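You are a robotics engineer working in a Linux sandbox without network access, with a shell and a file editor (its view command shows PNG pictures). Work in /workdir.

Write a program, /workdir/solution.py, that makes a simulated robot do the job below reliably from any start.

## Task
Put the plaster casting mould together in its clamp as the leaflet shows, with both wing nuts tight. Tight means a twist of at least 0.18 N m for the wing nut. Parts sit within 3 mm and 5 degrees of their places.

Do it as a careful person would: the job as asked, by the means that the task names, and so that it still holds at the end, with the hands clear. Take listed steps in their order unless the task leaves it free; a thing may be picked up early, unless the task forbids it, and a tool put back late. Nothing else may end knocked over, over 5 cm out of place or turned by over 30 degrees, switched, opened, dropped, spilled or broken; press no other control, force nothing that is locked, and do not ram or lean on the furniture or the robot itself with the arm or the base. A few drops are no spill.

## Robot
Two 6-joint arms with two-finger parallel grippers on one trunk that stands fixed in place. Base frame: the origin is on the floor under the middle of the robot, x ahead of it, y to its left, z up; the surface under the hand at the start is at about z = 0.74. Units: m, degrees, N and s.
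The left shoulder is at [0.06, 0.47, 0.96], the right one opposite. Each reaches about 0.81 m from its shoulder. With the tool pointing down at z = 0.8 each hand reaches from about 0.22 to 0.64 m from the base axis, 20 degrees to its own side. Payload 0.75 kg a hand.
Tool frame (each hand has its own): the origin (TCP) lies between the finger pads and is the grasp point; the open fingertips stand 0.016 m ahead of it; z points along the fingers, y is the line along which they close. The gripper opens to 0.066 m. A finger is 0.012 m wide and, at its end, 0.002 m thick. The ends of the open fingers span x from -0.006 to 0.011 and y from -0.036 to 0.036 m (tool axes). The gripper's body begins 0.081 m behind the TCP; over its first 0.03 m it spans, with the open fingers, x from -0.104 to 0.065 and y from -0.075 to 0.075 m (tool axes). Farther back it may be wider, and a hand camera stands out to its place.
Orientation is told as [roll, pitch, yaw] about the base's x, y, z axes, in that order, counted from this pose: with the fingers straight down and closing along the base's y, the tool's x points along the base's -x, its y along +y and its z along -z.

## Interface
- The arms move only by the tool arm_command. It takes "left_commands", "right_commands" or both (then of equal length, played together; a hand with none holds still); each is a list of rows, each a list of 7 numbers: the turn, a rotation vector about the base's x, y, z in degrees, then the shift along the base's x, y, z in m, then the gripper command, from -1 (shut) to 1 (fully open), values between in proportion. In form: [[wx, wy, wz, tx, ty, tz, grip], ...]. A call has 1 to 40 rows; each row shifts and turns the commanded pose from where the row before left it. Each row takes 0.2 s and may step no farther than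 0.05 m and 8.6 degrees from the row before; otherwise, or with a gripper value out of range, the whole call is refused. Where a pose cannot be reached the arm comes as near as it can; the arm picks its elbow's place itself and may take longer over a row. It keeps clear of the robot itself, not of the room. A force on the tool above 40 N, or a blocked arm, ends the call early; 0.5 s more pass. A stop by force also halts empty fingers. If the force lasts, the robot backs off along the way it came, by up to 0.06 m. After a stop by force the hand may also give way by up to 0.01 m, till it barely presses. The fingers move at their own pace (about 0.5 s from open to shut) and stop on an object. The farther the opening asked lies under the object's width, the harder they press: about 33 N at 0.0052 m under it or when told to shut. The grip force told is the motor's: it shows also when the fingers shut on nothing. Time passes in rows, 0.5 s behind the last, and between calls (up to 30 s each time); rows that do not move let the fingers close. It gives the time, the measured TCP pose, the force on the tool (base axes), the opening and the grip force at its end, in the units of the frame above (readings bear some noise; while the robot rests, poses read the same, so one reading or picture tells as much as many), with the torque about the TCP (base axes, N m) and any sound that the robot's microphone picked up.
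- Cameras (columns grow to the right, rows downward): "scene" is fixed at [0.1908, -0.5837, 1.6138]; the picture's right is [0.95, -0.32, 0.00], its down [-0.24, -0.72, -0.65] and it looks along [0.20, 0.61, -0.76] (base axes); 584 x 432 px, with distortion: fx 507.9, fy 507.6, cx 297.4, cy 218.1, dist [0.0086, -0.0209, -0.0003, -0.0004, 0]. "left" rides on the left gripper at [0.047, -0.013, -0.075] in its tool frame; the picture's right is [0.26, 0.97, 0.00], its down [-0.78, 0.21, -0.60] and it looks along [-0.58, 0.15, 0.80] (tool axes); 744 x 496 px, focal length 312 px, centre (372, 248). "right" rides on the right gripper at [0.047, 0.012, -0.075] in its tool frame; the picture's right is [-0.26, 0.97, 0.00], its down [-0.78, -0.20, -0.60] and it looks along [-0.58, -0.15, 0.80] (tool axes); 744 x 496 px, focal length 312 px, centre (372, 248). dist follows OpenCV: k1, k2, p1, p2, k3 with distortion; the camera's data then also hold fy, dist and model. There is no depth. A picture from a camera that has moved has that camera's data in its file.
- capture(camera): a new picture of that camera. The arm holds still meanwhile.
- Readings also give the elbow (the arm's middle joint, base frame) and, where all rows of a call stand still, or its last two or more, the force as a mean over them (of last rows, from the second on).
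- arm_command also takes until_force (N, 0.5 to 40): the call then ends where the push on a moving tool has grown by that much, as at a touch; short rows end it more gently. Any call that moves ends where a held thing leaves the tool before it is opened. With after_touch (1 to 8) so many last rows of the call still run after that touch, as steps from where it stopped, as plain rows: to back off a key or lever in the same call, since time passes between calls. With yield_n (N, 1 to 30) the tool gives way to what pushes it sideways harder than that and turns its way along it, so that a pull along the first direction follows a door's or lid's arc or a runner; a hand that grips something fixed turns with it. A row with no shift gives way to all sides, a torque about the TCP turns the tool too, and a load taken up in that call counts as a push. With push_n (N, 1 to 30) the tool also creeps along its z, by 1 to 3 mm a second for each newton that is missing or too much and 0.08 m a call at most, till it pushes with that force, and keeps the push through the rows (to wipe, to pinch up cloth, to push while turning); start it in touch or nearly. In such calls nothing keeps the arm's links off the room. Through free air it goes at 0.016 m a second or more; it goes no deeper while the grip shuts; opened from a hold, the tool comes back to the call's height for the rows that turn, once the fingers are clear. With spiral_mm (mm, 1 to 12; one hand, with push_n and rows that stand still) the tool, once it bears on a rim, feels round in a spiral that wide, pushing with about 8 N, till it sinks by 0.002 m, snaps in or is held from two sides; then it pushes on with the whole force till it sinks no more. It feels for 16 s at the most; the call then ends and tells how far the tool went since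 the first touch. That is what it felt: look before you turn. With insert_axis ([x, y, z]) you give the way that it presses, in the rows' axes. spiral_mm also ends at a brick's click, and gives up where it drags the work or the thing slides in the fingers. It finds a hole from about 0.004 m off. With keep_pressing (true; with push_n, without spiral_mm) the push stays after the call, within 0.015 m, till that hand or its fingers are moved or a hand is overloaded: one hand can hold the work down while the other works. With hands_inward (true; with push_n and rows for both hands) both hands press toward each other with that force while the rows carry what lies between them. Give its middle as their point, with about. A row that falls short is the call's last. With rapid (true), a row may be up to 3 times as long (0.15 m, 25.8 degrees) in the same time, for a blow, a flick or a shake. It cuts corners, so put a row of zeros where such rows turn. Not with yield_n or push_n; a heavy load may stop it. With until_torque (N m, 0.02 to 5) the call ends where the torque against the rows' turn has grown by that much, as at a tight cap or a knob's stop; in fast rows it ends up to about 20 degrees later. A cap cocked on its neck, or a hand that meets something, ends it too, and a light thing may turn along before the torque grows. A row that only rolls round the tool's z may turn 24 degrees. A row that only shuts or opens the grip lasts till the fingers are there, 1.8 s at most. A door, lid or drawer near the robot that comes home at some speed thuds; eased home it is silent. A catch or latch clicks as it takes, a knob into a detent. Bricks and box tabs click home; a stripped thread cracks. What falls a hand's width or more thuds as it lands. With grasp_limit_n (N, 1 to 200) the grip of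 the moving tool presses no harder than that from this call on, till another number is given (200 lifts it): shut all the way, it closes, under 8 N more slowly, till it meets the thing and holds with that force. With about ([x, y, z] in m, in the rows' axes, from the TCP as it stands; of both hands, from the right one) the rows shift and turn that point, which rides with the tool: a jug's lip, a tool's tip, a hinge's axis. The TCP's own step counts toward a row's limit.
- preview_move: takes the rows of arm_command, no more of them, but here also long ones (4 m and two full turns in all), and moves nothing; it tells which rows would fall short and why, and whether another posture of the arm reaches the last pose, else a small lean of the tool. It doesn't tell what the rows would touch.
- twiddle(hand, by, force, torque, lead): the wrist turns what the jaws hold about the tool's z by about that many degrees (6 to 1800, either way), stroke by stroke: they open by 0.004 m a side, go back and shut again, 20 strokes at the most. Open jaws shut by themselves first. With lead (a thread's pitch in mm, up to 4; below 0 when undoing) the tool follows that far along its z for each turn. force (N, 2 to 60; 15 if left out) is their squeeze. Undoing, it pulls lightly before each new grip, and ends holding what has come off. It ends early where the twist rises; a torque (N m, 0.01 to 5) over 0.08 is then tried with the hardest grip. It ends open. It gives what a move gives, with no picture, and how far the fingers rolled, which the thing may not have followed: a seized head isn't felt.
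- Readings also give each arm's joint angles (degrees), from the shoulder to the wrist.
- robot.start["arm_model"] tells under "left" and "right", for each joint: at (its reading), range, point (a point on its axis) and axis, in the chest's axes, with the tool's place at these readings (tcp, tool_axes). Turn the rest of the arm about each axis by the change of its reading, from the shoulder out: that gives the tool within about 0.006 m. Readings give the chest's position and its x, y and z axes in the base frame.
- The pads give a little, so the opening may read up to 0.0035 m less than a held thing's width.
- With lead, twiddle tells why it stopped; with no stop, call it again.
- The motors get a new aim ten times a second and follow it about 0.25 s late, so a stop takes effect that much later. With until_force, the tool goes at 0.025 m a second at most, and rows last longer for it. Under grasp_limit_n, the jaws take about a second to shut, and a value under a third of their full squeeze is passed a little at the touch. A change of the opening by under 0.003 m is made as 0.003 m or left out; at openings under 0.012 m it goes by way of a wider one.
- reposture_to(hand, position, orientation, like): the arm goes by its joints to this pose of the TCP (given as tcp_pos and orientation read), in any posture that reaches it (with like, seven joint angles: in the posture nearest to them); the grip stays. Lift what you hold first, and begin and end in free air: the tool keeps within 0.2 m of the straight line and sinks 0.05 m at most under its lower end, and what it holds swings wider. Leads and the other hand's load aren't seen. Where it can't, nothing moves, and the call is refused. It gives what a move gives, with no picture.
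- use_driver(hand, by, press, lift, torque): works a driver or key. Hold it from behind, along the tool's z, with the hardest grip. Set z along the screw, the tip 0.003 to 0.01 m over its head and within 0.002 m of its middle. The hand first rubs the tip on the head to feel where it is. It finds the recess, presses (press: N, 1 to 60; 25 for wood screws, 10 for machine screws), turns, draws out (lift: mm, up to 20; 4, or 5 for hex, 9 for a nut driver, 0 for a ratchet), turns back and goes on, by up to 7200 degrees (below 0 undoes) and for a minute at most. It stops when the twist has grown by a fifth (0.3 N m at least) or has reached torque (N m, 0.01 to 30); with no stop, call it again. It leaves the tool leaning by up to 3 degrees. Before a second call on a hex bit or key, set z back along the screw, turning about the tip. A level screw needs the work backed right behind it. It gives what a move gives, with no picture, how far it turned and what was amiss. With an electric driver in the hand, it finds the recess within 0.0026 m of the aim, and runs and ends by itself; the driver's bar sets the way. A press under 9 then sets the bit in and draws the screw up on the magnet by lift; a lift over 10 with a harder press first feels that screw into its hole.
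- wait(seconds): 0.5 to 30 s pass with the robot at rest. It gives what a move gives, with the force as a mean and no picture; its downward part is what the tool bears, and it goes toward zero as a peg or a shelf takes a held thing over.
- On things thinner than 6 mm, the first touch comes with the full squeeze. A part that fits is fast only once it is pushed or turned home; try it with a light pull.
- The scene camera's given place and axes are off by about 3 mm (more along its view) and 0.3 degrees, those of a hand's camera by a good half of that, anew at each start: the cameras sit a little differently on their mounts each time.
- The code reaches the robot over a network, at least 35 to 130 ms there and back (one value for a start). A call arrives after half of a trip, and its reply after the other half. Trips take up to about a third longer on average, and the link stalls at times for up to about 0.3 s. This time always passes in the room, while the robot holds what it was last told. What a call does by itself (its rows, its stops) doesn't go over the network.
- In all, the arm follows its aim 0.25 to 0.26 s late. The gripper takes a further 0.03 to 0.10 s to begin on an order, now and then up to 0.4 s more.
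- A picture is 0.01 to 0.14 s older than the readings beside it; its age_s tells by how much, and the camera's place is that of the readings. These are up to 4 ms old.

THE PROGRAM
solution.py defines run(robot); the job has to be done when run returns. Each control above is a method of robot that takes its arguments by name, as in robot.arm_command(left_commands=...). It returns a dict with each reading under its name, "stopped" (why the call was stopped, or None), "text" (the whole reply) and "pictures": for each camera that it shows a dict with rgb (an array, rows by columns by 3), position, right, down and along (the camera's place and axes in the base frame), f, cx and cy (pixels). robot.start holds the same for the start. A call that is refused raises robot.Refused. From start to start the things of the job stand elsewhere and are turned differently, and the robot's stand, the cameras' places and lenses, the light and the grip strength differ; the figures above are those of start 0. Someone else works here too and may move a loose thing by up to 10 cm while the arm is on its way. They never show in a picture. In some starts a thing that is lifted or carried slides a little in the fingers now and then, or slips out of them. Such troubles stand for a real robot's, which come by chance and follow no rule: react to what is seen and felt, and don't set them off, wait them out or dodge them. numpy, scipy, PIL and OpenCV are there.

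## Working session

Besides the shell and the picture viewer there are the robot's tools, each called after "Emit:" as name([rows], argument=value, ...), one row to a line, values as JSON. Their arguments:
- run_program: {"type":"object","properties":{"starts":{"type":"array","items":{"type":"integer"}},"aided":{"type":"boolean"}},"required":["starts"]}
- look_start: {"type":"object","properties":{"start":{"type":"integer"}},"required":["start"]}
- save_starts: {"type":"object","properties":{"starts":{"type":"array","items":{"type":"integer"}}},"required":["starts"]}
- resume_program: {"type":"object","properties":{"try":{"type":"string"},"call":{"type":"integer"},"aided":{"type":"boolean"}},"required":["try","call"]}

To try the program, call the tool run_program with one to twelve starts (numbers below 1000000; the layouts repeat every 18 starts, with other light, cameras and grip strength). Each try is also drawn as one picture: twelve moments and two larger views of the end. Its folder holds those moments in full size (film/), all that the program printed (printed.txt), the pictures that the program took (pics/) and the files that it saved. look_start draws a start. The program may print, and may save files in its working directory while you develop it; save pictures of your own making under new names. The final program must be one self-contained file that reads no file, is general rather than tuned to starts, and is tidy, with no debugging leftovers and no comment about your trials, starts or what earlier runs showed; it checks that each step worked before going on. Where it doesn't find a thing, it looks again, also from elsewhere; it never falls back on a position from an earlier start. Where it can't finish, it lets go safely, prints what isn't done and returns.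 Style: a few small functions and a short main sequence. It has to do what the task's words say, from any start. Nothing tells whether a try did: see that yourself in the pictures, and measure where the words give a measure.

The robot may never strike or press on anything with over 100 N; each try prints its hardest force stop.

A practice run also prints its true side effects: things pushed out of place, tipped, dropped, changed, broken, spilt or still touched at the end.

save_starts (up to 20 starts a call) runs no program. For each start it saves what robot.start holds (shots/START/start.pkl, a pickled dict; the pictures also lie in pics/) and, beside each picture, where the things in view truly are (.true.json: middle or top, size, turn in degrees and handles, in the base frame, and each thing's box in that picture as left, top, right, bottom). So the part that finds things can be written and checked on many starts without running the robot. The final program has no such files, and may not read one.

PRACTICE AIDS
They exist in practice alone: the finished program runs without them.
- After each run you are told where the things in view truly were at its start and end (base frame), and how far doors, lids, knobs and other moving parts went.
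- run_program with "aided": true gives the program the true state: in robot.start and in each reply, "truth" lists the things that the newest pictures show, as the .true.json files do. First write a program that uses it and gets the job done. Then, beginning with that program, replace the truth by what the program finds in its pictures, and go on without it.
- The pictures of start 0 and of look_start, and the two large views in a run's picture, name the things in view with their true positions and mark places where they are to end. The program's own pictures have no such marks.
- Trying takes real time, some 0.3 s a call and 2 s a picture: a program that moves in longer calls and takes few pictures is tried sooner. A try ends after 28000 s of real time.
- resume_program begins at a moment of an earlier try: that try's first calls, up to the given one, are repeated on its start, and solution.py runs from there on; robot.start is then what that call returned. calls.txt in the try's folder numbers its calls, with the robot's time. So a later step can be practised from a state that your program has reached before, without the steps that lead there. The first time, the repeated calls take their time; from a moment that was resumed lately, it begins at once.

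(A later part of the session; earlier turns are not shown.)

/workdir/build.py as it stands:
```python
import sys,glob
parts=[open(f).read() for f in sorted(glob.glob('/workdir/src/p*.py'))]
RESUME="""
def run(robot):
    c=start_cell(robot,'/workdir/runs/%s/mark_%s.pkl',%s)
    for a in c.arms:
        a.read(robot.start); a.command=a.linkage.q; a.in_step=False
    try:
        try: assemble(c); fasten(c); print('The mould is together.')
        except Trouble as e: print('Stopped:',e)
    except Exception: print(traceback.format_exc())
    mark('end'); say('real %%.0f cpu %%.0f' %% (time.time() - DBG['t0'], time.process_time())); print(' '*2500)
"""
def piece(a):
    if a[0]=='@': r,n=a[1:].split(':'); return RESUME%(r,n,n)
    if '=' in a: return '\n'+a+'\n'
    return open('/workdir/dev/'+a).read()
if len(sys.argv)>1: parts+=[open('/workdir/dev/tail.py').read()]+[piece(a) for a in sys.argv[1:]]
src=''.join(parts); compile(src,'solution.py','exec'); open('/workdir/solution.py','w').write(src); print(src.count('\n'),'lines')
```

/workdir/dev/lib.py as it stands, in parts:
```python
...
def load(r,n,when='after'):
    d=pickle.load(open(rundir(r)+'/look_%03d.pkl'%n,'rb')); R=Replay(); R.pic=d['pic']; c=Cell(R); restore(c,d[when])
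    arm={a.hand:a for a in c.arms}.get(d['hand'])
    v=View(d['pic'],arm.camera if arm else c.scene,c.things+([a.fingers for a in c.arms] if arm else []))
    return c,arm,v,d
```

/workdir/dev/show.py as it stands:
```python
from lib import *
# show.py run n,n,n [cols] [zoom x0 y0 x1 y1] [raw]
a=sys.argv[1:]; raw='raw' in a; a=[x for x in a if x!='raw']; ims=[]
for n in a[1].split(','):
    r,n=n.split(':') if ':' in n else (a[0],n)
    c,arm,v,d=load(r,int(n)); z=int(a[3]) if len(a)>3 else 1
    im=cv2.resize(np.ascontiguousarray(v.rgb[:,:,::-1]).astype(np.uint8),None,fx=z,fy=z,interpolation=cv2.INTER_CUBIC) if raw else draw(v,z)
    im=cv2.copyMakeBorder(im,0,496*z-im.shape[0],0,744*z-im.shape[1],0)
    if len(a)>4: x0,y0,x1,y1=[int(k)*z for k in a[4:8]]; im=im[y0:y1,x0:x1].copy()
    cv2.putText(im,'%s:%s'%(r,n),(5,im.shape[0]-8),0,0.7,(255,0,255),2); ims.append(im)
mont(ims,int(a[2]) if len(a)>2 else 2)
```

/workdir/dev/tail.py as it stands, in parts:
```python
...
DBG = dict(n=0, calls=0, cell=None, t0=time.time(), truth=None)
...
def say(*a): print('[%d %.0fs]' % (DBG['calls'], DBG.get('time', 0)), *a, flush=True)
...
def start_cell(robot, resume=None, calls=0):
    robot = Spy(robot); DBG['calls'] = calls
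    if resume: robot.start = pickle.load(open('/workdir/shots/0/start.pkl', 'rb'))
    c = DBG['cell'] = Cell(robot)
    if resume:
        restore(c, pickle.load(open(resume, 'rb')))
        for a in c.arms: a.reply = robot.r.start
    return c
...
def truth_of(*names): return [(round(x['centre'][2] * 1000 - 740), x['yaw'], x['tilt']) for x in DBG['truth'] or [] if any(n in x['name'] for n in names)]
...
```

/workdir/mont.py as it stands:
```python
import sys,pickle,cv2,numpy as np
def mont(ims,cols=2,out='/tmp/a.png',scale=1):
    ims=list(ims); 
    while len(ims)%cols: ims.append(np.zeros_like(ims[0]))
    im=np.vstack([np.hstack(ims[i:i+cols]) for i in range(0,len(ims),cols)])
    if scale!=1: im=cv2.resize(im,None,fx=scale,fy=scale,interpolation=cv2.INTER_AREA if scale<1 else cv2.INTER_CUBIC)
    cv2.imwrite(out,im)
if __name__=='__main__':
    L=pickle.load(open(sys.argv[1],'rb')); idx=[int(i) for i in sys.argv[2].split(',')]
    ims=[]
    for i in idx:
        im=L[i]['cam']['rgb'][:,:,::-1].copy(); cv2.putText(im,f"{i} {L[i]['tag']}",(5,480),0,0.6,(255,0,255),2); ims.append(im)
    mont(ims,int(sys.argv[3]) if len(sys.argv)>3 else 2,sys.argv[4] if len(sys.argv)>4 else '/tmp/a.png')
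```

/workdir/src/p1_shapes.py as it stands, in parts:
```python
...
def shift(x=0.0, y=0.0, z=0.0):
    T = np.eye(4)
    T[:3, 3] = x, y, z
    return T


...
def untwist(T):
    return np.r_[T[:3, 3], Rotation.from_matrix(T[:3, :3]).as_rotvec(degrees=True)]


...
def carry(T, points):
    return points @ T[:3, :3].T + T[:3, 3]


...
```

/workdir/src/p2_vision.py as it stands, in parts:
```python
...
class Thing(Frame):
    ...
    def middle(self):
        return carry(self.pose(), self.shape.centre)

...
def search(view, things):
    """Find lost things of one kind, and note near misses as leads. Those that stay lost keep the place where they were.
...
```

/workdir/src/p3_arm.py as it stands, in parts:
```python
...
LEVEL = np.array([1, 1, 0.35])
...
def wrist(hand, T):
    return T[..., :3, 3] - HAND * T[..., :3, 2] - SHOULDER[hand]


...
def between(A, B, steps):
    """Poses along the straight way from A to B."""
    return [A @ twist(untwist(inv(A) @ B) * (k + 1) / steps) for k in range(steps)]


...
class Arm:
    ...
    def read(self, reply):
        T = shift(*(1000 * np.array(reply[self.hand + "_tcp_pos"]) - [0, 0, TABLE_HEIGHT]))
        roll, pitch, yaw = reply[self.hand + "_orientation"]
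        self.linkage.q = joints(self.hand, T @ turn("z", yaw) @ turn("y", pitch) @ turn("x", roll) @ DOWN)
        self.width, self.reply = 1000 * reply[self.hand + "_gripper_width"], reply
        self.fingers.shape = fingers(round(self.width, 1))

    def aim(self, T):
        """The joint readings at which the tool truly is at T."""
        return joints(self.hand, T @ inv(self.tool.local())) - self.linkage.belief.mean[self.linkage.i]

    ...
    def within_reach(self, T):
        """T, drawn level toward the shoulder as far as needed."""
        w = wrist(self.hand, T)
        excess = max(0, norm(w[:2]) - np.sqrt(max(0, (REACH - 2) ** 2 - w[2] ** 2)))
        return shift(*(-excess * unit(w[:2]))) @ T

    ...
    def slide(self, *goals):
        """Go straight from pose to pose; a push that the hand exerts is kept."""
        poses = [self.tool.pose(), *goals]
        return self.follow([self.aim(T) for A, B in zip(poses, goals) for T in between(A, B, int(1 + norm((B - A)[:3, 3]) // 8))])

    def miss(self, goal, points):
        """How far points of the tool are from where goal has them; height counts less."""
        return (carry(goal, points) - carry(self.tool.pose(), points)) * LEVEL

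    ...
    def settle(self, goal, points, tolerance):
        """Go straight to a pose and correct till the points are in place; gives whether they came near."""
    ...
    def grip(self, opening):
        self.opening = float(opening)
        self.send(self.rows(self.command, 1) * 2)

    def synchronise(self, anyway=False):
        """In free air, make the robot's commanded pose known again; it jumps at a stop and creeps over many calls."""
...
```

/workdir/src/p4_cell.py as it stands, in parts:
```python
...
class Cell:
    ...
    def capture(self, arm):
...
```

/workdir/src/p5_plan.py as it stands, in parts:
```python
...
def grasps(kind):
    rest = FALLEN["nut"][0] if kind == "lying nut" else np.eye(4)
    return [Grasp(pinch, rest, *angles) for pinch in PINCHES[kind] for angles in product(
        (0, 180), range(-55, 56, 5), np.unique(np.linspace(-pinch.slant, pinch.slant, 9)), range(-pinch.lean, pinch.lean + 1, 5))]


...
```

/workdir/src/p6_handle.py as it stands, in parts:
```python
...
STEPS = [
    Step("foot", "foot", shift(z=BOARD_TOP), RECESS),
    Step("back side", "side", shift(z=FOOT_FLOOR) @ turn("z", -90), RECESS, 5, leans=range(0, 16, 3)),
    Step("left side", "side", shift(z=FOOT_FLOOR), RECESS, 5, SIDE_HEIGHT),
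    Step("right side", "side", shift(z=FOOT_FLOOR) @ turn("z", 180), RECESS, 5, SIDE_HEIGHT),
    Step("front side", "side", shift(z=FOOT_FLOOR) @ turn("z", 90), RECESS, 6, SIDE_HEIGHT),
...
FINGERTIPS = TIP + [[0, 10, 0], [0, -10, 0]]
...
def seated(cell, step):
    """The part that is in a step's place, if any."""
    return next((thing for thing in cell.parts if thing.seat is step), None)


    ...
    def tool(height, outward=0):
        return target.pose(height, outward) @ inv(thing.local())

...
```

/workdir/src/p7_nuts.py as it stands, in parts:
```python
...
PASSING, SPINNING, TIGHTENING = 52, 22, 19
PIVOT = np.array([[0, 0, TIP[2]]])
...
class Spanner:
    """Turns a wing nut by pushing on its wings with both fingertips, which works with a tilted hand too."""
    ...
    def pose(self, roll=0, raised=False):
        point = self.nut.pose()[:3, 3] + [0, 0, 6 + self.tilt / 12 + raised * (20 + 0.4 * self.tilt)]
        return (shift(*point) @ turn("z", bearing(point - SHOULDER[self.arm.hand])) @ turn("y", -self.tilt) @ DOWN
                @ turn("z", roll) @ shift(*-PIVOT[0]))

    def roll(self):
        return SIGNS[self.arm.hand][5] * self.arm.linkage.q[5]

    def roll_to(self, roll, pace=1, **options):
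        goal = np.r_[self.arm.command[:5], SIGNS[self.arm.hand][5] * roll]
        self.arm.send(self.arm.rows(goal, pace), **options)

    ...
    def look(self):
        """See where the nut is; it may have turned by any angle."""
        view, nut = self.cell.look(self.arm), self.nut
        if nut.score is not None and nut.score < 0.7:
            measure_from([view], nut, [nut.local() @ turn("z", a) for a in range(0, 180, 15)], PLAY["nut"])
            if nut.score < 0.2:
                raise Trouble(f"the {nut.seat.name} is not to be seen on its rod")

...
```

```bash
cd /workdir/dev; python show.py 76.318 71,72,74,75,77,78 3; cat ../src/p5_plan.py
```

```text
# ---------------------------------------------------------------- choosing grasps

BACK_OFF, REGRASP, DEAD_END, SHORTLIST = 45, 2.5, 40, 40
Pinch = namedtuple("Pinch", "place direction width opening cost slant lean past", defaults=(0, 0, 0, 0))
PINCHES = {
    "foot": [Pinch((0, 0, 15), a, 42, 62, past=5) for a in range(0, 180, 15)],
    "side": [Pinch((0, 37, z), 0, 16, 36, cost, slant=40, lean=20) for z, cost in ((53, 0), (58, 1.5))],
    "collar": [Pinch(carry(turn("z", a), np.array([0, 43, 8.5])), a, 24, 44, slant=30) for a in range(0, 360, 90)],
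    "bar": [Pinch((0, y, 3), 90, 50, 66, (y / 30) ** 2, slant=16) for y in range(-60, 61, 15)]
    + [Pinch((x, 0, 3), 90, 10, 24, cost=5, lean=20) for x in (-20, 20)],
    "nut": [Pinch((0, 0, 7), 0, 38, 58, slant=20, lean=15, past=5)]
    + [Pinch((0, 0, 2.5), a, 18, 52, cost=2, lean=10, past=7) for a in range(60, 121, 5)]
    + [Pinch((0, y, 10), 90, 4, 22, cost=3, slant=24, lean=10, past=5) for y in (-17, 17)],
    "lying nut": [Pinch((12, 0, 1), 0, 38, 52, slant=24, past=5)],
}


class Grasp:
    """The tool tilts about the line of the jaws. To reach far it may also slant or lean; the part then gives way."""

    def __init__(self, pinch, rest, flip, tilt, slant, lean):
        self.width, self.tilt, self.slant, self.lean = pinch.width, tilt, slant, lean
        self.opening = min(WIDEST, round(pinch.opening + (abs(slant) + abs(lean)) * (pinch.width > 10) / 2))
        x, y, z = pinch.place
        z = max(z, min(z, 2.5) + self.opening / 2 * abs(np.sin(np.radians(lean)))) + 5.5 * abs(np.sin(np.radians(tilt)))
        self.at = inv(rest) @ shift(x, y, z) @ turn("z", pinch.direction + flip)
        self.firm = slant == 0 and abs(lean) <= 5 and pinch.width > 5
        self.awkward = (max(0, abs(tilt) - 30) / 8) ** 2 + pinch.cost  # What it costs more to seat a part so.
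        self.cost = pinch.cost + (tilt / 30) ** 2 + abs(slant) / 4 + abs(lean) / 3
        self.past = pinch.past * np.sin(np.radians(tilt))  # Tilted fingers reach past the middle of a round part.
        self.pose = self.skewed(1)

    def skewed(self, share):
        return (self.at @ turn("z", share * self.slant) @ shift(x=-self.past)
                @ turn("x", share * self.lean) @ turn("y", self.tilt) @ DOWN @ shift(*-TIP))


@lru_cache(None)
def grasps(kind):
    rest = FALLEN["nut"][0] if kind == "lying nut" else np.eye(4)
    return [Grasp(pinch, rest, *angles) for pinch in PINCHES[kind] for angles in product(
        (0, 180), range(-55, 56, 5), np.unique(np.linspace(-pinch.slant, pinch.slant, 9)), range(-pinch.lean, pinch.lean + 1, 5))]


class Target:
    """Where a part may go, the cost of going there, and how high above it a part that misses would land."""

    def __init__(self, local, cost, step=None, base=None):
        self.local, self.cost, self.step, self.base = local, cost, step, base
        self.rim, self.outward, self.wall = (step.rim, step.outward, step.wall) if step else (0, 0, 0)

    def pose(self, height=0, outward=0):
        return shift(z=height) @ (self.base.pose() if self.base else np.eye(4)) @ self.local @ shift(y=outward)

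    def above(self):
        return self.pose(self.rim + 16, 2 * self.outward)

    def entrance(self):
        return self.pose(self.wall + 14, 4 * self.outward) if self.wall else self.above()

    def opening(self, width):
        """How far the fingers open to let go here; a part that leans needs room to right itself."""
        return min(WIDEST, round(width + 12 + 2 * np.degrees(np.arccos(min(1, self.local[2, 2])))))


def strain(arm, tools, above, wary=1):
    """What it costs an arm to work at these tool poses and at those above them; infinite if it can't."""
    q = arm.aim(tools)
    stretch = np.maximum(*(norm(wrist(arm.hand, T), axis=-1) for T in (tools, above)))
    fine = (stretch < REACH - 2) & ((q > LIMITS[0]) & (q < LIMITS[1])).all(-1)
    cost = wary * (np.maximum(0, stretch - 575) / 20) ** 2 + (q[..., 3] / 90) ** 2 + (q[..., 5] / 130) ** 4 + (20 / q[..., 4]) ** 2
    return np.where(fine, cost, np.inf)


def take_costs(arm, poses, grasp):
    return strain(arm, poses @ grasp, shift(z=20) @ poses @ grasp)


def put_costs(arm, targets, tools):
    """For each target and each of these grasps, the cost of putting the part there; it may turn a little in the hand."""
    poses, above = (np.array(column)[:, None] @ tools for column in zip(*((t.pose(), t.above()) for t in targets)))
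    return strain(arm, poses, above, wary=3) + [[t.cost] for t in targets]


def fits(cell, arm, thing, T, opening):
    """Whether the opened hand has room at T and on its way there."""
    obstacles = cell.obstacles(but=[thing]) + TABLE_AND_TRUNK
    return all(clearance(*body, *obstacle) > cell.margin for back in (5, BACK_OFF)
               for body in arm.body(T @ shift(z=-back), opening) for obstacle in obstacles)


def can_take(cell, arm, thing, grasp):
    return (clearance(gripper(grasp.opening - 5, arm.hand), grasp.pose, thing.shape, np.eye(4)) > -0.1
            and fits(cell, arm, thing, thing.pose() @ grasp.pose, grasp.opening))


def cheapest(table, allowed, count=1):
    """The indices of the lowest finite entries of a table that are allowed."""
    order = np.argsort(table, None)[:min(15 * SHORTLIST, np.isfinite(table).sum())]
    return list(islice((i for i in zip(*np.unravel_index(order, table.shape)) if allowed(*i)), count))


def free_spots(cell, thing, seats):
    """Targets on the table; the best are those from which a part can be taken to a seat with a new grasp."""
    firm = [g for g in grasps(thing.kind) if g.firm]
    table = np.array([put_costs(arm, seats, np.array([g.pose for g in firm])) + [g.cost + g.awkward for g in firm]
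                      + thing.failures[arm] for arm in cell.arms])
    endings = cheapest(table, lambda a, s, g: fits(
        cell, cell.arms[a], thing, seats[s].pose() @ firm[g].pose, seats[s].opening(firm[g].width)), SHORTLIST)
    poses = np.array([shift(x, y) @ turn("z", yaw) @ shift(*-thing.shape.centre[:2]) for x in range(320, 620, 55)
                      for y in range(-400, 401, 50) for yaw in range(0, SYMMETRY[thing.kind], 30)])
    onward = np.min([np.full(len(poses), DEAD_END)] + [
        table[a, s, g] + take_costs(cell.arms[a], poses, firm[g].pose) for a, s, g in endings], 0)
    obstacles = cell.obstacles(but=[thing])
    return [Target(T, REGRASP + thing.regrasps + cost) for T, cost in zip(poses, onward)
            if carry(T, thing.shape.sole)[:, 0].min() > 280
            and all(clearance(thing.shape, T, *obstacle) >= 30 for obstacle in obstacles)]


def best_target(cell, arm, thing, tool, width, targets):
    """The cheapest target for a part in this grasp, with its cost."""
    table = put_costs(arm, targets, tool[None])[:, 0] if targets else np.zeros(0)
    for (t,) in cheapest(table, lambda t: fits(cell, arm, thing, targets[t].pose() @ tool, targets[t].opening(width))):
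        return table[t], targets[t]
    return np.inf, None


Move = namedtuple("Move", "cost thing arm grasp targets", defaults=(np.inf, None, None, None, None))


def discourage(move):
    """Make moves like one that has failed dearer."""
    move.thing.failures[move.arm] += 1
    for grasp in grasps(move.thing.kind):
        grasp.cost += grasp.width == move.grasp.width and abs(grasp.tilt - move.grasp.tilt) <= 10


def access(cell, thing):
    """The least cost of taking a part at all."""
    options = grasps(thing.kind)
    table = np.array([take_costs(arm, thing.pose(), np.array([g.pose for g in options])) + [g.cost for g in options]
                      for arm in cell.arms])
    return min([np.inf] + [table[i] for i in cheapest(table, lambda a, g: can_take(cell, cell.arms[a], thing, options[g]))])


def best_move(cell, thing, targets):
    """The cheapest way to take a part to one of the targets."""
    best, seating = Move(), any(t.step for t in targets)
    usable = [g for g in grasps("lying " * bool(tipped(thing.pose())) + thing.kind) if g.firm or not seating]
    tools = np.array([g.pose for g in usable])
    for arm in cell.arms if targets else ():
        taking = take_costs(arm, thing.pose(), tools) + [g.cost + seating * g.awkward for g in usable] + thing.failures[arm]
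        least = taking + (put_costs(arm, targets, tools).min(0) if seating else min(t.cost for t in targets))
        for (g,) in cheapest(least, lambda g: can_take(cell, arm, thing, usable[g]), SHORTLIST):
            if least[g] < best.cost:
                cost = taking[g] + best_target(cell, arm, thing, tools[g], usable[g].width, targets)[0]
                best = Move(cost, thing, arm, usable[g], targets) if cost < best.cost else best
    return best


def plan(cell, things, seats):
    """The best next move of one of the things: to a seat, or to a spot where it can be grasped better; if any."""
    for cell.margin in (5, 3, 1):
        moves = [best_move(cell, thing, seats) for thing in things]
        if min(move.cost for move in moves) > REGRASP + 2:
            moves += [best_move(cell, thing, free_spots(cell, thing, seats)) for thing in things]
        best = min(moves, key=lambda move: move.cost)
        if best.cost < DEAD_END:
            return best
    return None
```

View /tmp/a.png

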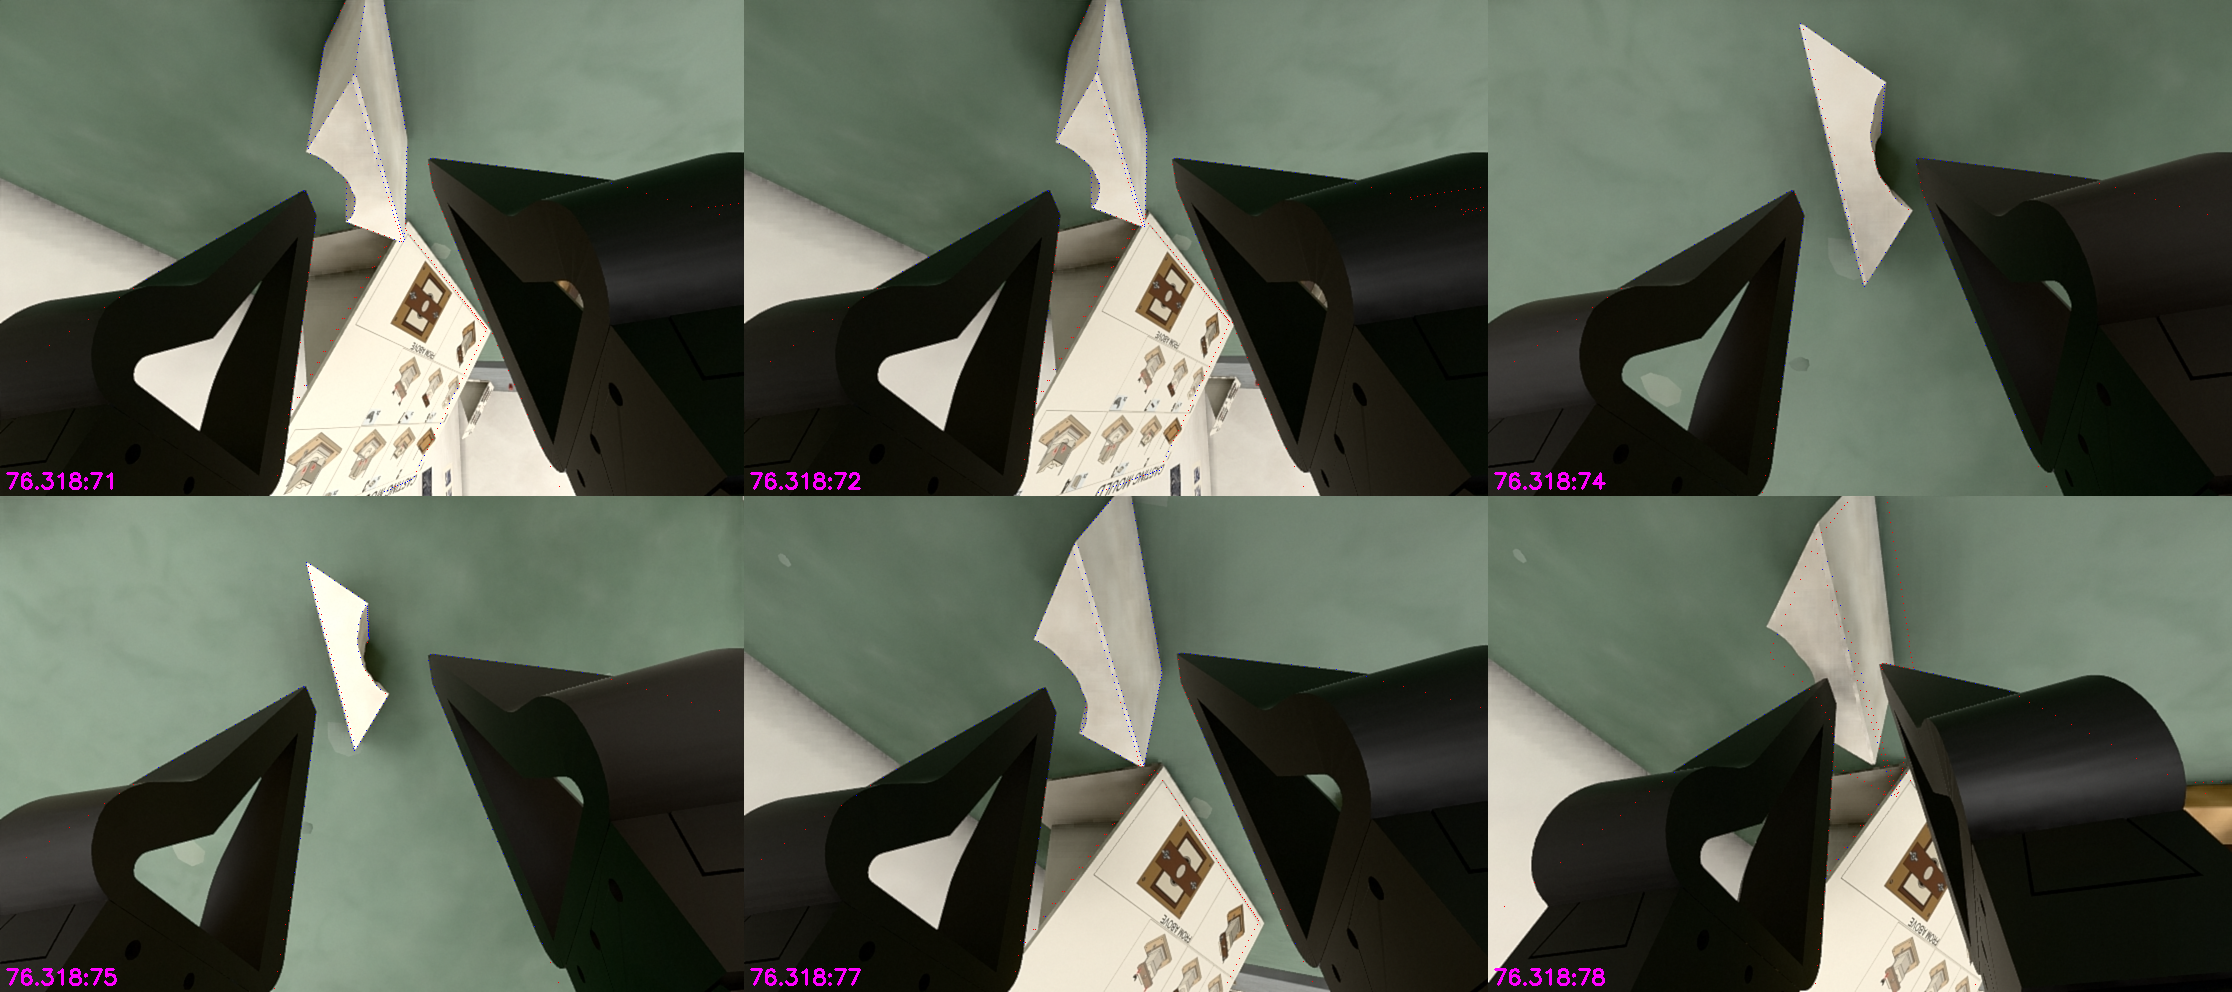

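```bash
cd /workdir/dev; cat > t41.py <<'E'
from lib import *
S=pickle.load(open('/workdir/shots/0/start.pkl','rb'))
print([ (j['range']) for j in S['arm_model']['right']['joints']] if 'joints' in S['arm_model']['right'] else S['arm_model']['right'])
for n,(t,s,l) in ((71,(-25,0,-10)),(74,(25,0,10)),(77,(-10,0,-15)),(82,(40,-10,0)),(85,(55,-10,0))):
    c,arm,v,d=load('76.318',n)
    th=min((p for p in c.parts if p.kind=='side'),key=lambda p:norm(p.middle()[:2]-[710,-341]))
    g=min((g for g in grasps('side') if (g.tilt,g.slant,g.lean)==(t,s,l)),key=lambda g:norm(untwist(inv(th.pose()@g.pose@shift(z=-22))@arm.tool.pose())))
    T=arm.within_reach(th.pose()@g.pose)
    print(n,'q',arm.linkage.q,'cmd',arm.command,'err',c.belief.mean[arm.linkage.i],'goal',arm.aim(T),'wrist',norm(wrist(arm.hand,T)),T[:3,3], arm.tool.pose()[:3,3])
E
python t41.py; sed -n '207,224p' ../runs/076_start318/calls.txt | tr '\n' ';'; grep -h "settle" ../runs/07[016]_start*/printed.txt | python -c "
import sys,re,numpy as np
R=[]
for l in sys.stdin:
    m=re.search(r'miss \[(.*?)\] max (\S+) q \[(.*?)\]',l)
    if m: R.append([*map(float,m[1].split()),float(m[2]),*map(float,m[3].split())])
R=np.array(R); np.set_printoptions(suppress=True,linewidth=200)
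print(len(R)); k=R[:,5]>=63; print(R[k][np.argsort(R[k][:,5]-R[k][:,6])][-60:])
"
```

```text
{'at': [53.25, 22.51, 0.0, 67.76, -0.06, 91.05, 52.88], 'range': [[-175.0, 175.0], [-104.0, 70.0], [0.0, 0.0], [2.0, 178.0], [-175.0, 175.0], [-105.0, 126.0], [-175.0, 175.0]], 'point': [[0.06, -0.47, -0.0481], [0.06, -0.47, 0.0], [0.06, -0.47, 0.0], [0.1616, -0.3339, 0.2543], [0.2813, -0.1736, 0.2534], [0.3411, -0.0935, 0.2529], [0.3398, -0.0955, 0.1482]], 'axis': [[0.0, 0.0, 1.0], [-0.8013, 0.5983, 0.0], [0.0, 0.0, 0.0], [-0.8013, 0.5983, 0.0], [0.5983, 0.8013, -0.0048], [-0.8013, 0.5983, -0.001], [-0.013, -0.0191, -0.9997]], 'slides': [False, False, False, False, False, False, False], 'tcp': [0.3386, -0.0973, 0.0532], 'tool_axes': [[-0.9999, -0.0055, 0.0123], [-0.0058, 0.9998, -0.019], [-0.0122, -0.0191, -0.9997]]}
71 q [  4.1  62.7  33.5  22.9  66.9 -81.6] cmd [  4.4  62.2  32.3  23.2  66.8 -81.4] err [-0.4 -0.2  0.5  1.2  2.6 -4.4] goal [  5.1  67.6  26.9  22.2  68.4 -79.4] wrist 599.8185622301227 [ 700.8 -342.6   76. ] [ 695.5 -352.2   93.8]
74 q [ 3.7 64.3 31.1 22.7 67.8 98.6] cmd [ 4.3 63.6 30.3 22.7 67.8 99. ] err [-0.4 -0.1  0.6  1.2  2.7 -4.3] goal [ 4.5 67.9 27.7 22.4 67.3 99.7] wrist 599.5377051235417 [ 701.4 -348.2   68.2] [ 697.9 -357.4   87.3]
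77 q [ 10.5  59.1  39.4   3.9  61.1 -69.9] cmd [ 10.9  59.3  36.8   3.8  61.9 -69.7] err [-0.4 -0.2  0.5  1.2  2.7 -4.3] goal [ 10.6  63.6  34.1   4.   62.  -69.5] wrist 593.4656403640246 [ 698.4 -338.7   69.7] [ 691. -341.   88.]
82 q [ -1.1  64.   37.9  39.3  64.1 103.4] cmd [ -0.8  63.1  37.4  39.5  64.1 103.6] err [-0.4 -0.2  0.5  1.1  2.8 -4.3] goal [  0.2  68.2  32.4  38.9  64.2 104.9] wrist 595.0016003067695 [ 705.1 -353.2   66.6] [ 698.2 -367.6   80.6]
85 q [-5.3 63.6 46.4 59.3 61.9 85.8] cmd [-5.  62.6 46.3 59.8 61.6 85.7] err [-0.5  0.   0.3  1.1  2.8 -4.4] goal [-3.3 66.7 42.5 58.7 60.8 88.2] wrist 583.9335443925361 [ 705.  -357.6   68.9] [ 698.8 -377.2   81.4]
207 430.6 s capture;208 432.3 s arm_command;209 432.4 s capture;210 434.1 s arm_command;211 435.1 s arm_command;212 436.9 s arm_command;213 437.0 s capture;214 444.6 s arm_command;215 446.1 s arm_command;216 446.2 s capture;217 447.6 s arm_command;218 448.4 s arm_command;219 448.6 s capture;220 450.0 s arm_command;221 451.2 s arm_command;222 452.2 s arm_command;223 454.0 s arm_command;224 454.1 s capture;3674
[[  -1.1   -0.6   -0.7    1.3   22.    64.    43.    31.    61.   107. ]
 [  -0.3    0.6    0.7    0.7   40.    63.    42.   -26.    61.    66. ]
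 [  -1.2    0.8    0.3    1.5   53.    63.    42.   -26.    43.    46. ]
 [  -0.8   -1.1   -1.1    1.4    8.    65.    44.    38.    79.  -106. ]
 [  -0.6    0.     0.3    0.6    7.    64.    43.    37.    82.  -105. ]
 [   0.2   -0.2    1.3    0.6    8.    66.    44.    38.    79.  -106. ]
 [  -0.3    0.7    0.8    0.8   58.    65.    43.    24.    40.   -39. ]
 [  -1.1    0.1    0.7    1.1   57.    65.    43.    23.    40.   -39. ]
 [   0.9   -1.    -0.7    1.4   57.    66.    43.    23.    40.   -39. ]
 [  -0.     0.1   -2.5    1.2   66.    67.    44.   -33.   100.   -46. ]
 [   0.5    0.3    0.     0.5   16.    67.    44.   -42.    57.   -95. ]
 [   0.3    1.1   -1.2    1.2   16.    67.    44.   -42.    57.   -95. ]
 [  -0.4   -0.    -0.7    0.5   32.    65.    41.    11.    56.    -3. ]
 [  -0.3    0.6    1.2    0.9   71.    66.    42.   -13.    37.    29. ]
 [  -1.2    0.5   -1.4    1.4   -3.    67.    43.    59.    60.    88. ]
 [  -0.5    0.1    0.4    0.5   32.    65.    41.    10.    56.    -3. ]
 [  -0.2    1.3    0.2    1.4   32.    65.    41.    11.    56.    -3. ]
 [   0.9   -1.4    3.7    2.2   66.    68.    44.   -33.    99.   -45. ]
 [   0.2   -0.8   -0.9    0.9   16.    68.    44.   -43.    58.   -95. ]
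 [  -0.9   -0.1    0.5    1.    16.    68.    43.   -42.    58.   -95. ]
 [   1.     0.1    2.     1.2   17.    65.    40.    18.    62.    94. ]
 [  -1.4    0.4    0.4    1.5   16.    68.    43.   -42.    58.   -95. ]
 [   1.9    0.4    2.9    2.2   -1.    64.    38.    39.    64.   104. ]
 [  -0.5    1.     0.4    1.1   19.    67.    41.    51.    56.    93. ]
 [   0.5   -0.5    2.6    1.1   14.    64.    37.    23.    61.    94. ]
 [   0.3   -0.8   -0.7    0.9   23.    67.    40.    31.    60.   108. ]
 [   0.3    0.3    1.     0.6   11.    63.    35.     4.    61.   -70. ]
 [   0.1    1.4    2.9    1.7    4.    63.    35.    23.    66.    98. ]
 [  -0.5    0.1    0.5    0.6   30.    65.    37.   -19.    76.    82. ]
 [  -0.3   -0.1   -2.5    1.     9.    64.    36.     3.    74.    89. ]
 [   1.     0.7   -0.5    1.2   43.    65.    36.   -15.    45.    26. ]
 [  -2.2    1.3   -1.5    2.7  -11.    66.    37.    25.    77.   -93. ]
 [  -0.8    0.5    0.2    0.9   22.    67.    38.    43.    56.   -84. ]
 [   1.2    0.7   -0.2    1.4   44.    66.    37.   -29.    39.    40. ]
 [   0.4    0.4    1.4    0.8   44.    67.    38.   -31.    38.    41. ]
 [   0.8    0.7   -0.1    1.1   63.    67.    37.    -2.    46.     4. ]
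 [  -0.5   -0.4    2.5    1.1   15.    69.    39.   -34.    60.  -102. ]
 [   1.     0.6    0.     1.2   44.    67.    37.   -30.    39.    41. ]
 [  -0.5    0.1    0.7    0.6   32.    67.    37.    32.    38.   127. ]
 [  -0.2   -0.6   -1.9    0.9   43.    65.    35.   -15.    45.    26. ]
 [   0.8    0.8   -0.     1.2   33.    67.    37.    31.    38.   127. ]
 [  -0.6   -0.5   -3.2    1.4    4.    63.    33.    23.    67.   -81. ]
 [  -1.1    0.7   -0.4    1.3   31.    69.    37.    48.    41.   102. ]
 [   0.2   -1.2    2.8    1.6   29.    68.    36.   -19.    74.    81. ]
 [  -0.9   -0.4    0.2    1.    14.    65.    33.    23.    63.    95. ]
 [   1.3   -0.8    5.5    2.5    9.    63.    31.    -0.    98.    -3. ]
 [  -0.4   -0.2   -0.     0.4    4.    64.    32.    23.    67.    99. ]
 [  -1.2   -0.     1.8    1.3  -10.    68.    36.    25.    76.   -92. ]
 [  -0.5    0.1    0.3    0.5    9.    67.    35.     4.    72.    88. ]
 [  -7.2    0.5  -28.5   12.4    0.    66.    31.    39.    65.   106. ]
 [  -1.7   -0.4   -6.7    2.9    5.    66.    30.    22.    67.   100. ]
 [   1.2   -0.5    1.9    1.5   32.    64.    27.    18.    63.   119. ]
 [  -1.4    0.1    1.8    1.6   11.    66.    29.     3.    64.   -67. ]
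 [  -7.3   -1.9  -29.9   13.     5.    65.    28.    22.    67.   100. ]
 [  -8.3   -0.4  -34.9   14.8    5.    65.    27.    23.    68.   -80. ]
 [  -8.3   -0.   -33.1   14.4    5.    65.    27.    22.    68.   -80. ]
 [  -1.     0.1   -0.4    1.    16.    67.    29.    16.    65.   -79. ]
 [   1.5    0.1    1.4    1.8   32.    65.    26.    18.    63.   120. ]
 [  -0.2    1.1   -0.9    1.3   32.    65.    25.    16.    65.   120. ]
 [   0.1    1.    -4.5    1.9   32.    65.    24.    16.    66.   121. ]]
```

```bash
cd /workdir; cat > dev/e104.py <<'E'

def from_look(robot, run, n, calls):
    s=pickle.load(open('/workdir/runs/%s/look_%03d.pkl'%(run,n),'rb'))['after']; pickle.dump(s,open('state.pkl','wb'))
    return start_cell(robot,'state.pkl',calls)
def run(robot):
    c=from_look(robot,'076_start318',71,209); arm=c.arms[1]; arm.reply=robot.start
    th=min((p for p in c.parts if p.kind=='side'),key=lambda p:norm(p.middle()[:2]-[710,-341]))
    g=min((g for g in grasps('side') if (g.tilt,g.slant,g.lean)==(-25,0,-10)),key=lambda g:norm(untwist(inv(th.pose()@g.pose@shift(z=-22))@arm.tool.pose())))
    T=arm.within_reach(th.pose()@g.pose)
    def rep(name):
        say(name,'q',arm.linkage.q,'cmd',arm.command,'miss',(arm.miss(T,FINGERTIPS)/LEVEL).mean(0),'F',arm.reply['right_contact_force']); 
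    try:
        arm.slide(T); rep('plain'); print(arm.reply['text'])
        c.look(arm); c.look()
        arm.synchronise(True)
        for name,mid in (('along',T@shift(z=-22)),('vertical',shift(z=22)@T),('along',T@shift(z=-22))):
            arm.settle(arm.within_reach(shift(z=12)@mid),FINGERTIPS,3); rep('high')
            arm.settle(mid,FINGERTIPS,2.5); rep('hover')
            for k,P in enumerate(between(mid,T,4)):
                arm.slide(P); rep('%s %d'%(name,k))
                if 'back' in arm.reply['text'] or arm.reply['stopped']: print(arm.reply['text'][:600]); arm.synchronise(True); break
    except Exception: print(traceback.format_exc())
    print(' '*2500)
E
python build.py e104.py
```

```text
2060 lines
```

Emit:
resume_program(try="076_start318", call=209, aided=true)

```text
start 318: the program ran to its end; ended at 460 s after 25 calls; force stops 4, the hardest at 40 N; side effects: none; picture: runs/077_start318/film.png
truly, at the start (base frame, m): mould foot middle [0.393, 0.135, 0.754], turned -93.0 degrees; mould side middle [0.402, -0.267, 0.775], turned -141.0 degrees; mould side middle [0.329, -0.181, 0.775], turned 179.0 degrees; mould side middle [0.509, -0.277, 0.775], turned -68.0 degrees; mould side middle [0.72, -0.341, 0.775], turned -98.0 degrees; pouring collar middle [0.35, 0.292, 0.751], turned 39.0 degrees; clamp bar middle [0.613, 0.225, 0.746], turned -77.0 degrees; wing nut middle [0.444, -0.403, 0.75], turned 63.0 degrees; wing nut middle [0.42, 0.024, 0.75], turned -5.0 degrees
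truly, at the end (base frame, m): mould foot middle [0.535, -0.05, 0.772], turned -180.0 degrees; mould side middle [0.566, -0.049, 0.807], turned 90.0 degrees; mould side middle [0.536, -0.08, 0.807], turned 0.0 degrees; mould side middle [0.535, -0.021, 0.807], turned -179.0 degrees; mould side middle [0.72, -0.341, 0.775], turned -98.0 degrees; pouring collar middle [0.35, 0.292, 0.751], turned 39.0 degrees; clamp bar middle [0.613, 0.225, 0.746], turned -77.0 degrees; wing nut middle [0.444, -0.403, 0.75], turned 63.0 degrees; wing nut middle [0.42, 0.024, 0.75], turned -5.0 degrees; potter rib middle [0.94, -0.571, 0.743], turned -113.0 degrees; leaflet middle [0.809, 0.007, 0.873], turned -84.0 degrees
```

```bash
cd /workdir; cp old/tidy/solution_075.py solution.py; cut -c1-330 runs/077_start318/printed.txt | grep -v "^ *$" | grep -v "^left_\|^chest"
```

```text
[210 434s] plain q [  5.   64.9  27.4  22.7  68.  -79.7] cmd [  5.3  67.1  25.7  22.5  68.3 -79.2] miss [ -6.5  -1.5 -29.4] F [-34.3, -3.2, 6.0]
time_s: 434.3
right_tcp_pos: [0.716, -0.3409, 0.8472]
right_orientation: [-15.1, -25.7, 83.3]
right_contact_force: [-34.3, -3.2, 6.0]
right_torque: [0.04, -0.07, 0.05]
right_gripper_width: 0.0407
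right_grasp_force: 0.0
right_joint angles: [5.0, 65.2, 0.0, 26.9, 22.5, 68.3, -79.6]
right_elbow: [0.356, -0.4442, 1.032]
right joints allow a turn about the tool's z of: [250.0, -90.0]
[211 434s] look 1 right le75 co? si87 nu? jump [-0.3  2.1 -2.   0.  -0.1 -0.3] 0.3s
[212 434s] look 2 scene cl90 le75 fo91 co93 ba89 si95 si97 si98 si94 nu76 nu?70  2.1s
[215 440s]   settle 2 calls miss [-0.1 -0.7 -2.4] max 1.1 q [  4.  63.  29.  22.  71. -79.]
[215 440s] high q [  4.4  63.2  29.2  22.2  70.6 -79.5] cmd [  4.1  60.4  29.2  22.2  70.1 -79.7] miss [  4.8   8.  -34.1] F [13.6, 1.5, -2.5]
[216 441s]   settle 1 calls miss [-0.5  0.2 -1.6] max 0.8 q [  4.  63.  32.  22.  68. -80.]
[216 441s] hover q [  4.3  63.   32.   22.4  67.7 -80.3] cmd [  4.   62.   31.4  22.5  67.9 -80.4] miss [  4.4   8.9 -21.3] F [-0.2, 0.5, 1.4]
[217 442s] along 0 q [  4.3  63.9  31.4  22.4  67.9 -80.5] cmd [  4.6  63.6  29.1  22.4  68.6 -80.2] miss [  4.6   8.8 -15.2] F [-13.1, -1.5, 1.3]
[218 443s] along 1 q [  4.6  65.6  29.2  22.4  68.3 -80.1] cmd [  5.   65.4  26.6  22.3  69.1 -79.4] miss [ 2.4  5.5 -9.6] F [-14.0, -1.4, 0.4]
[219 444s] along 2 q [  5.   65.   26.4  22.2  69.2 -79.2] cmd [  5.3  66.6  25.1  22.2  69.3 -78.8] miss [ -4.9   0.4 -32. ] F [-29.8, -2.3, 4.6]
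[220 445s] STOPPED stopped in row 3 (right hand): the force on the tool passed its limit at 40 N (the readings are from after the stop); the commanded pose is now the measured one
[220 445s] along 3 q [  5.   65.   26.1  22.2  68.6 -79. ] cmd [  5.   65.   26.1  22.2  68.6 -79. ] miss [ -8.    0.  -35.4] F [14.3, 1.4, -2.2]
time_s: 444.8
right_tcp_pos: [0.718, -0.3413, 0.8538]
right_orientation: [-15.6, -25.6, 83.2]
right_contact_force: [14.3, 1.4, -2.2]
right_torque: [-0.07, 0.06, -0.01]
right_gripper_width: 0.0407
right_grasp_force: 0.0
right_joint angles: [5.0, 65.2, 0.0, 25.7, 22.2, 68.8, -79.0]
right_elbow: [0.3559, -0.
[223 448s] STOPPED stopped in row 1 (right hand): the force on the tool passed its limit at 40 N (the readings are from after the stop); the commanded pose is now the measured one
[223 448s]   settle 2 calls miss [ -4.2   0.1 -13.9] max 6.5 q [  5.  64.  24.  22.  72. -77.]
[223 448s] high q [  5.1  64.4  24.4  21.8  71.9 -77.5] cmd [  5.1  64.4  24.4  21.8  71.9 -77.5] miss [ -2.5   0.2 -47.9] F [9.7, 1.2, -0.7]
[224 449s]   settle 1 calls miss [ 0.6  0.9 -3.1] max 1.6 q [  5.  65.  26.  22.  70. -78.]
[224 449s] hover q [  5.1  65.4  26.5  21.8  70.3 -78.2] cmd [  5.1  67.7  23.5  21.8  71.7 -77.8] miss [  0.6   0.9 -25.1] F [5.1, 0.7, 0.6]
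[225 451s] STOPPED stopped in row 2 (right hand): the force on the tool passed its limit at 40 N (the readings are from after the stop); the commanded pose is now the measured one
[225 451s] vertical 0 q [  5.   63.5  23.4  21.9  71.7 -78.1] cmd [  5.   63.5  23.4  21.9  71.7 -78.1] miss [ -8.5  -0.3 -66.2] F [6.7, 1.1, 0.5]
time_s: 450.7
right_tcp_pos: [0.7182, -0.3409, 0.8848]
right_orientation: [-16.7, -25.8, 84.0]
right_contact_force: [6.7, 1.1, 0.5]
right_torque: [-0.05, 0.07, -0.03]
right_gripper_width: 0.0407
right_grasp_force: 0.1
right_joint angles: [5.1, 63.8, 0.0, 22.8, 21.8, 72.0, -78.0]
right_elbow: [0.3541, -0
[228 454s]   settle 2 calls miss [ 1.7 -0.6  0.6] max 1.8 q [  4.  63.  30.  22.  70. -79.]
[228 454s] high q [  4.5  62.9  30.2  21.9  70.2 -79.3] cmd [  4.1  60.6  29.8  21.9  70.  -79.5] miss [  6.5   8.  -31.1] F [16.3, 2.0, -2.1]
[229 455s]   settle 1 calls miss [-0.9  2.1 -2.2] max 2.5 q [  4.  63.  32.  22.  68. -80.]
[229 455s] hover q [  4.2  63.   31.9  22.3  67.8 -80.4] cmd [  4.   62.6  30.7  22.4  68.3 -80.4] miss [  4.   10.8 -21.8] F [3.3, 0.9, 2.1]
[230 456s] along 0 q [  4.3  64.2  30.6  22.3  68.3 -80.4] cmd [  4.7  64.2  28.5  22.5  68.8 -80.1] miss [  4.1   9.5 -15.6] F [-10.2, -0.6, 0.9]
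[231 457s] along 1 q [  4.9  65.7  29.2  22.4  68.2 -79.9] cmd [  5.1  65.6  26.7  22.5  68.9 -79.4] miss [ 3.3  2.7 -7.8] F [-12.6, -1.5, 1.0]
[232 458s] along 2 q [  4.9  65.1  26.4  22.5  69.2 -79.5] cmd [  5.2  66.7  25.2  22.3  69.2 -78.9] miss [ -5.    1.  -31.6] F [-31.0, -3.0, 6.0]
[233 459s] STOPPED stopped in row 4 (right hand): the force on the tool passed its limit at 40 N (the readings are from after the stop); the commanded pose is now the measured one
[233 459s] along 3 q [  5.1  65.2  26.8  22.3  68.8 -79. ] cmd [  5.1  65.2  26.8  22.3  68.8 -79. ] miss [ -4.2  -0.5 -27.8] F [-1.3, -0.2, -2.0]
time_s: 459.1
right_tcp_pos: [0.7146, -0.3408, 0.8461]
right_orientation: [-14.4, -25.4, 82.8]
right_contact_force: [-1.3, -0.2, -2.0]
right_torque: [-0.07, -0.06, -0.05]
right_gripper_width: 0.0407
right_grasp_force: 0.1
right_joint angles: [5.1, 65.2, 0.0, 27.0, 22.2, 68.7, -79.1]
right_elbow: [0.3559, -
```

```bash
cd /workdir/dev; python show.py 77.318 2,1 2 raw
```

```text
(no output)
```

View /tmp/a.png

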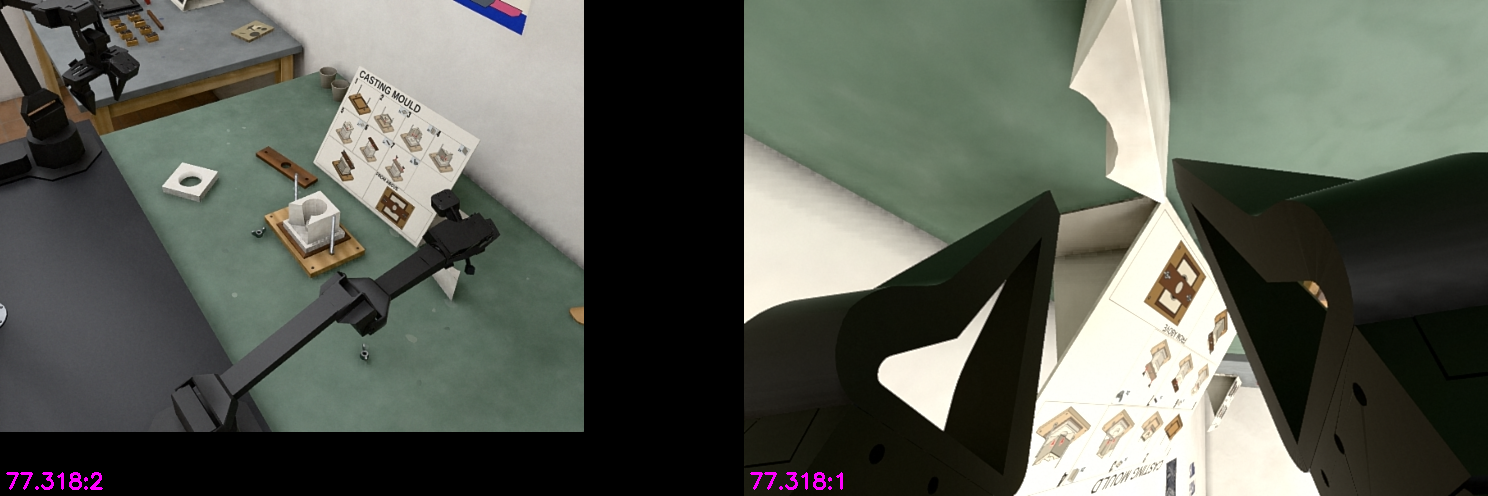

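```bash
cd /workdir; cat > dev/e105.py <<'E'

def from_look(robot, run, n, calls):
    s=pickle.load(open('/workdir/runs/%s/look_%03d.pkl'%(run,n),'rb'))['after']; pickle.dump(s,open('state.pkl','wb'))
    return start_cell(robot,'state.pkl',calls)
def run(robot):
    c=from_look(robot,'076_start325',222,867); arm=c.arms[0]
    for a in c.arms: a.read(robot.start)
    arm.command=arm.linkage.q+[0.3,-1.5,-0.3,0,0.3,-1.4]; arm.opening=TIGHTENING; arm.heading=np.array([1,1,-1,1,1,-1.])
    s=Spanner(c,seated(c,STEPS[-2]))
    def rep(name):
        say(name,'roll %.0f w %.1f'%(s.roll(),arm.width),'lag',arm.command-arm.linkage.q,'at',carry(arm.tool.pose(),PIVOT[0])-s.nut.pose()[:3,3],'F',arm.reply['left_contact_force'],truth_of('nut'))
    try:
        rep('start'); c.capture(arm); pickle.dump(DBG['pic'],open('p0.pkl','wb'))
        if MODE==0:
            arm.opening=PASSING; arm.slide(s.pose(s.roll()-8,raised=True)); rep('released'); c.capture(arm); pickle.dump(DBG['pic'],open('p1.pkl','wb'))
            for k in range(3):
                arm.synchronise(True); rep('relaxed')
                s.roll_to(s.roll()-25,0.3); rep('rolled')
                arm.slide(s.pose(s.roll(),raised=True)); rep('risen'); c.capture(arm); pickle.dump(DBG['pic'],open('p%d.pkl'%(k+2),'wb'))
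        if MODE==1:
            arm.slide(s.pose(s.roll()-8,raised=True)); rep('released'); c.capture(arm); pickle.dump(DBG['pic'],open('p1.pkl','wb'))
            arm.grip(PASSING); rep('opened')
        if MODE==2:
            arm.opening=PASSING; s.roll_to(s.roll()-12); rep('opened'); c.capture(arm); pickle.dump(DBG['pic'],open('p1.pkl','wb'))
            arm.slide(s.pose(s.roll(),raised=True)); rep('released')
    except Exception: print(traceback.format_exc())
    print(' '*2500)
E
python build.py e105.py MODE=0
```

```text
2066 lines
```

Emit:
resume_program(try="076_start325", call=867, aided=true)

```text
start 325: the program ran to its end; ended at 1758 s after 15 calls; force stops 0; side effects: none; picture: runs/078_start325/film.png
truly, at the start (base frame, m): mould foot middle [0.481, 0.252, 0.754], turned 154.0 degrees; mould side middle [0.579, -0.138, 0.775], turned -86.0 degrees; mould side middle [0.432, -0.034, 0.775], turned 154.0 degrees; mould side middle [0.567, -0.354, 0.775], turned 164.0 degrees; mould side middle [0.323, -0.118, 0.775], turned -125.0 degrees; pouring collar middle [0.476, 0.444, 0.751], turned 51.0 degrees; clamp bar middle [0.661, 0.426, 0.746], turned 56.0 degrees; wing nut middle [0.597, -0.271, 0.75], turned 16.0 degrees; wing nut middle [0.445, 0.037, 0.75], turned 45.0 degrees
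truly, at the end (base frame, m): mould foot middle [0.586, 0.049, 0.772], turned 90.0 degrees; mould side middle [0.556, 0.049, 0.807], turned -89.0 degrees; mould side middle [0.586, 0.019, 0.807], turned 0.0 degrees; mould side middle [0.585, 0.08, 0.807], turned -180.0 degrees; pouring collar middle [0.585, 0.05, 0.847], turned -90.0 degrees; clamp bar middle [0.585, 0.051, 0.864], turned -91.0 degrees; wing nut middle [0.585, -0.035, 0.88], turned -124.0 degrees; wing nut middle [0.585, 0.135, 0.88], turned 80.0 degrees; leaflet middle [0.875, 0.056, 0.873], turned -79.0 degrees
```

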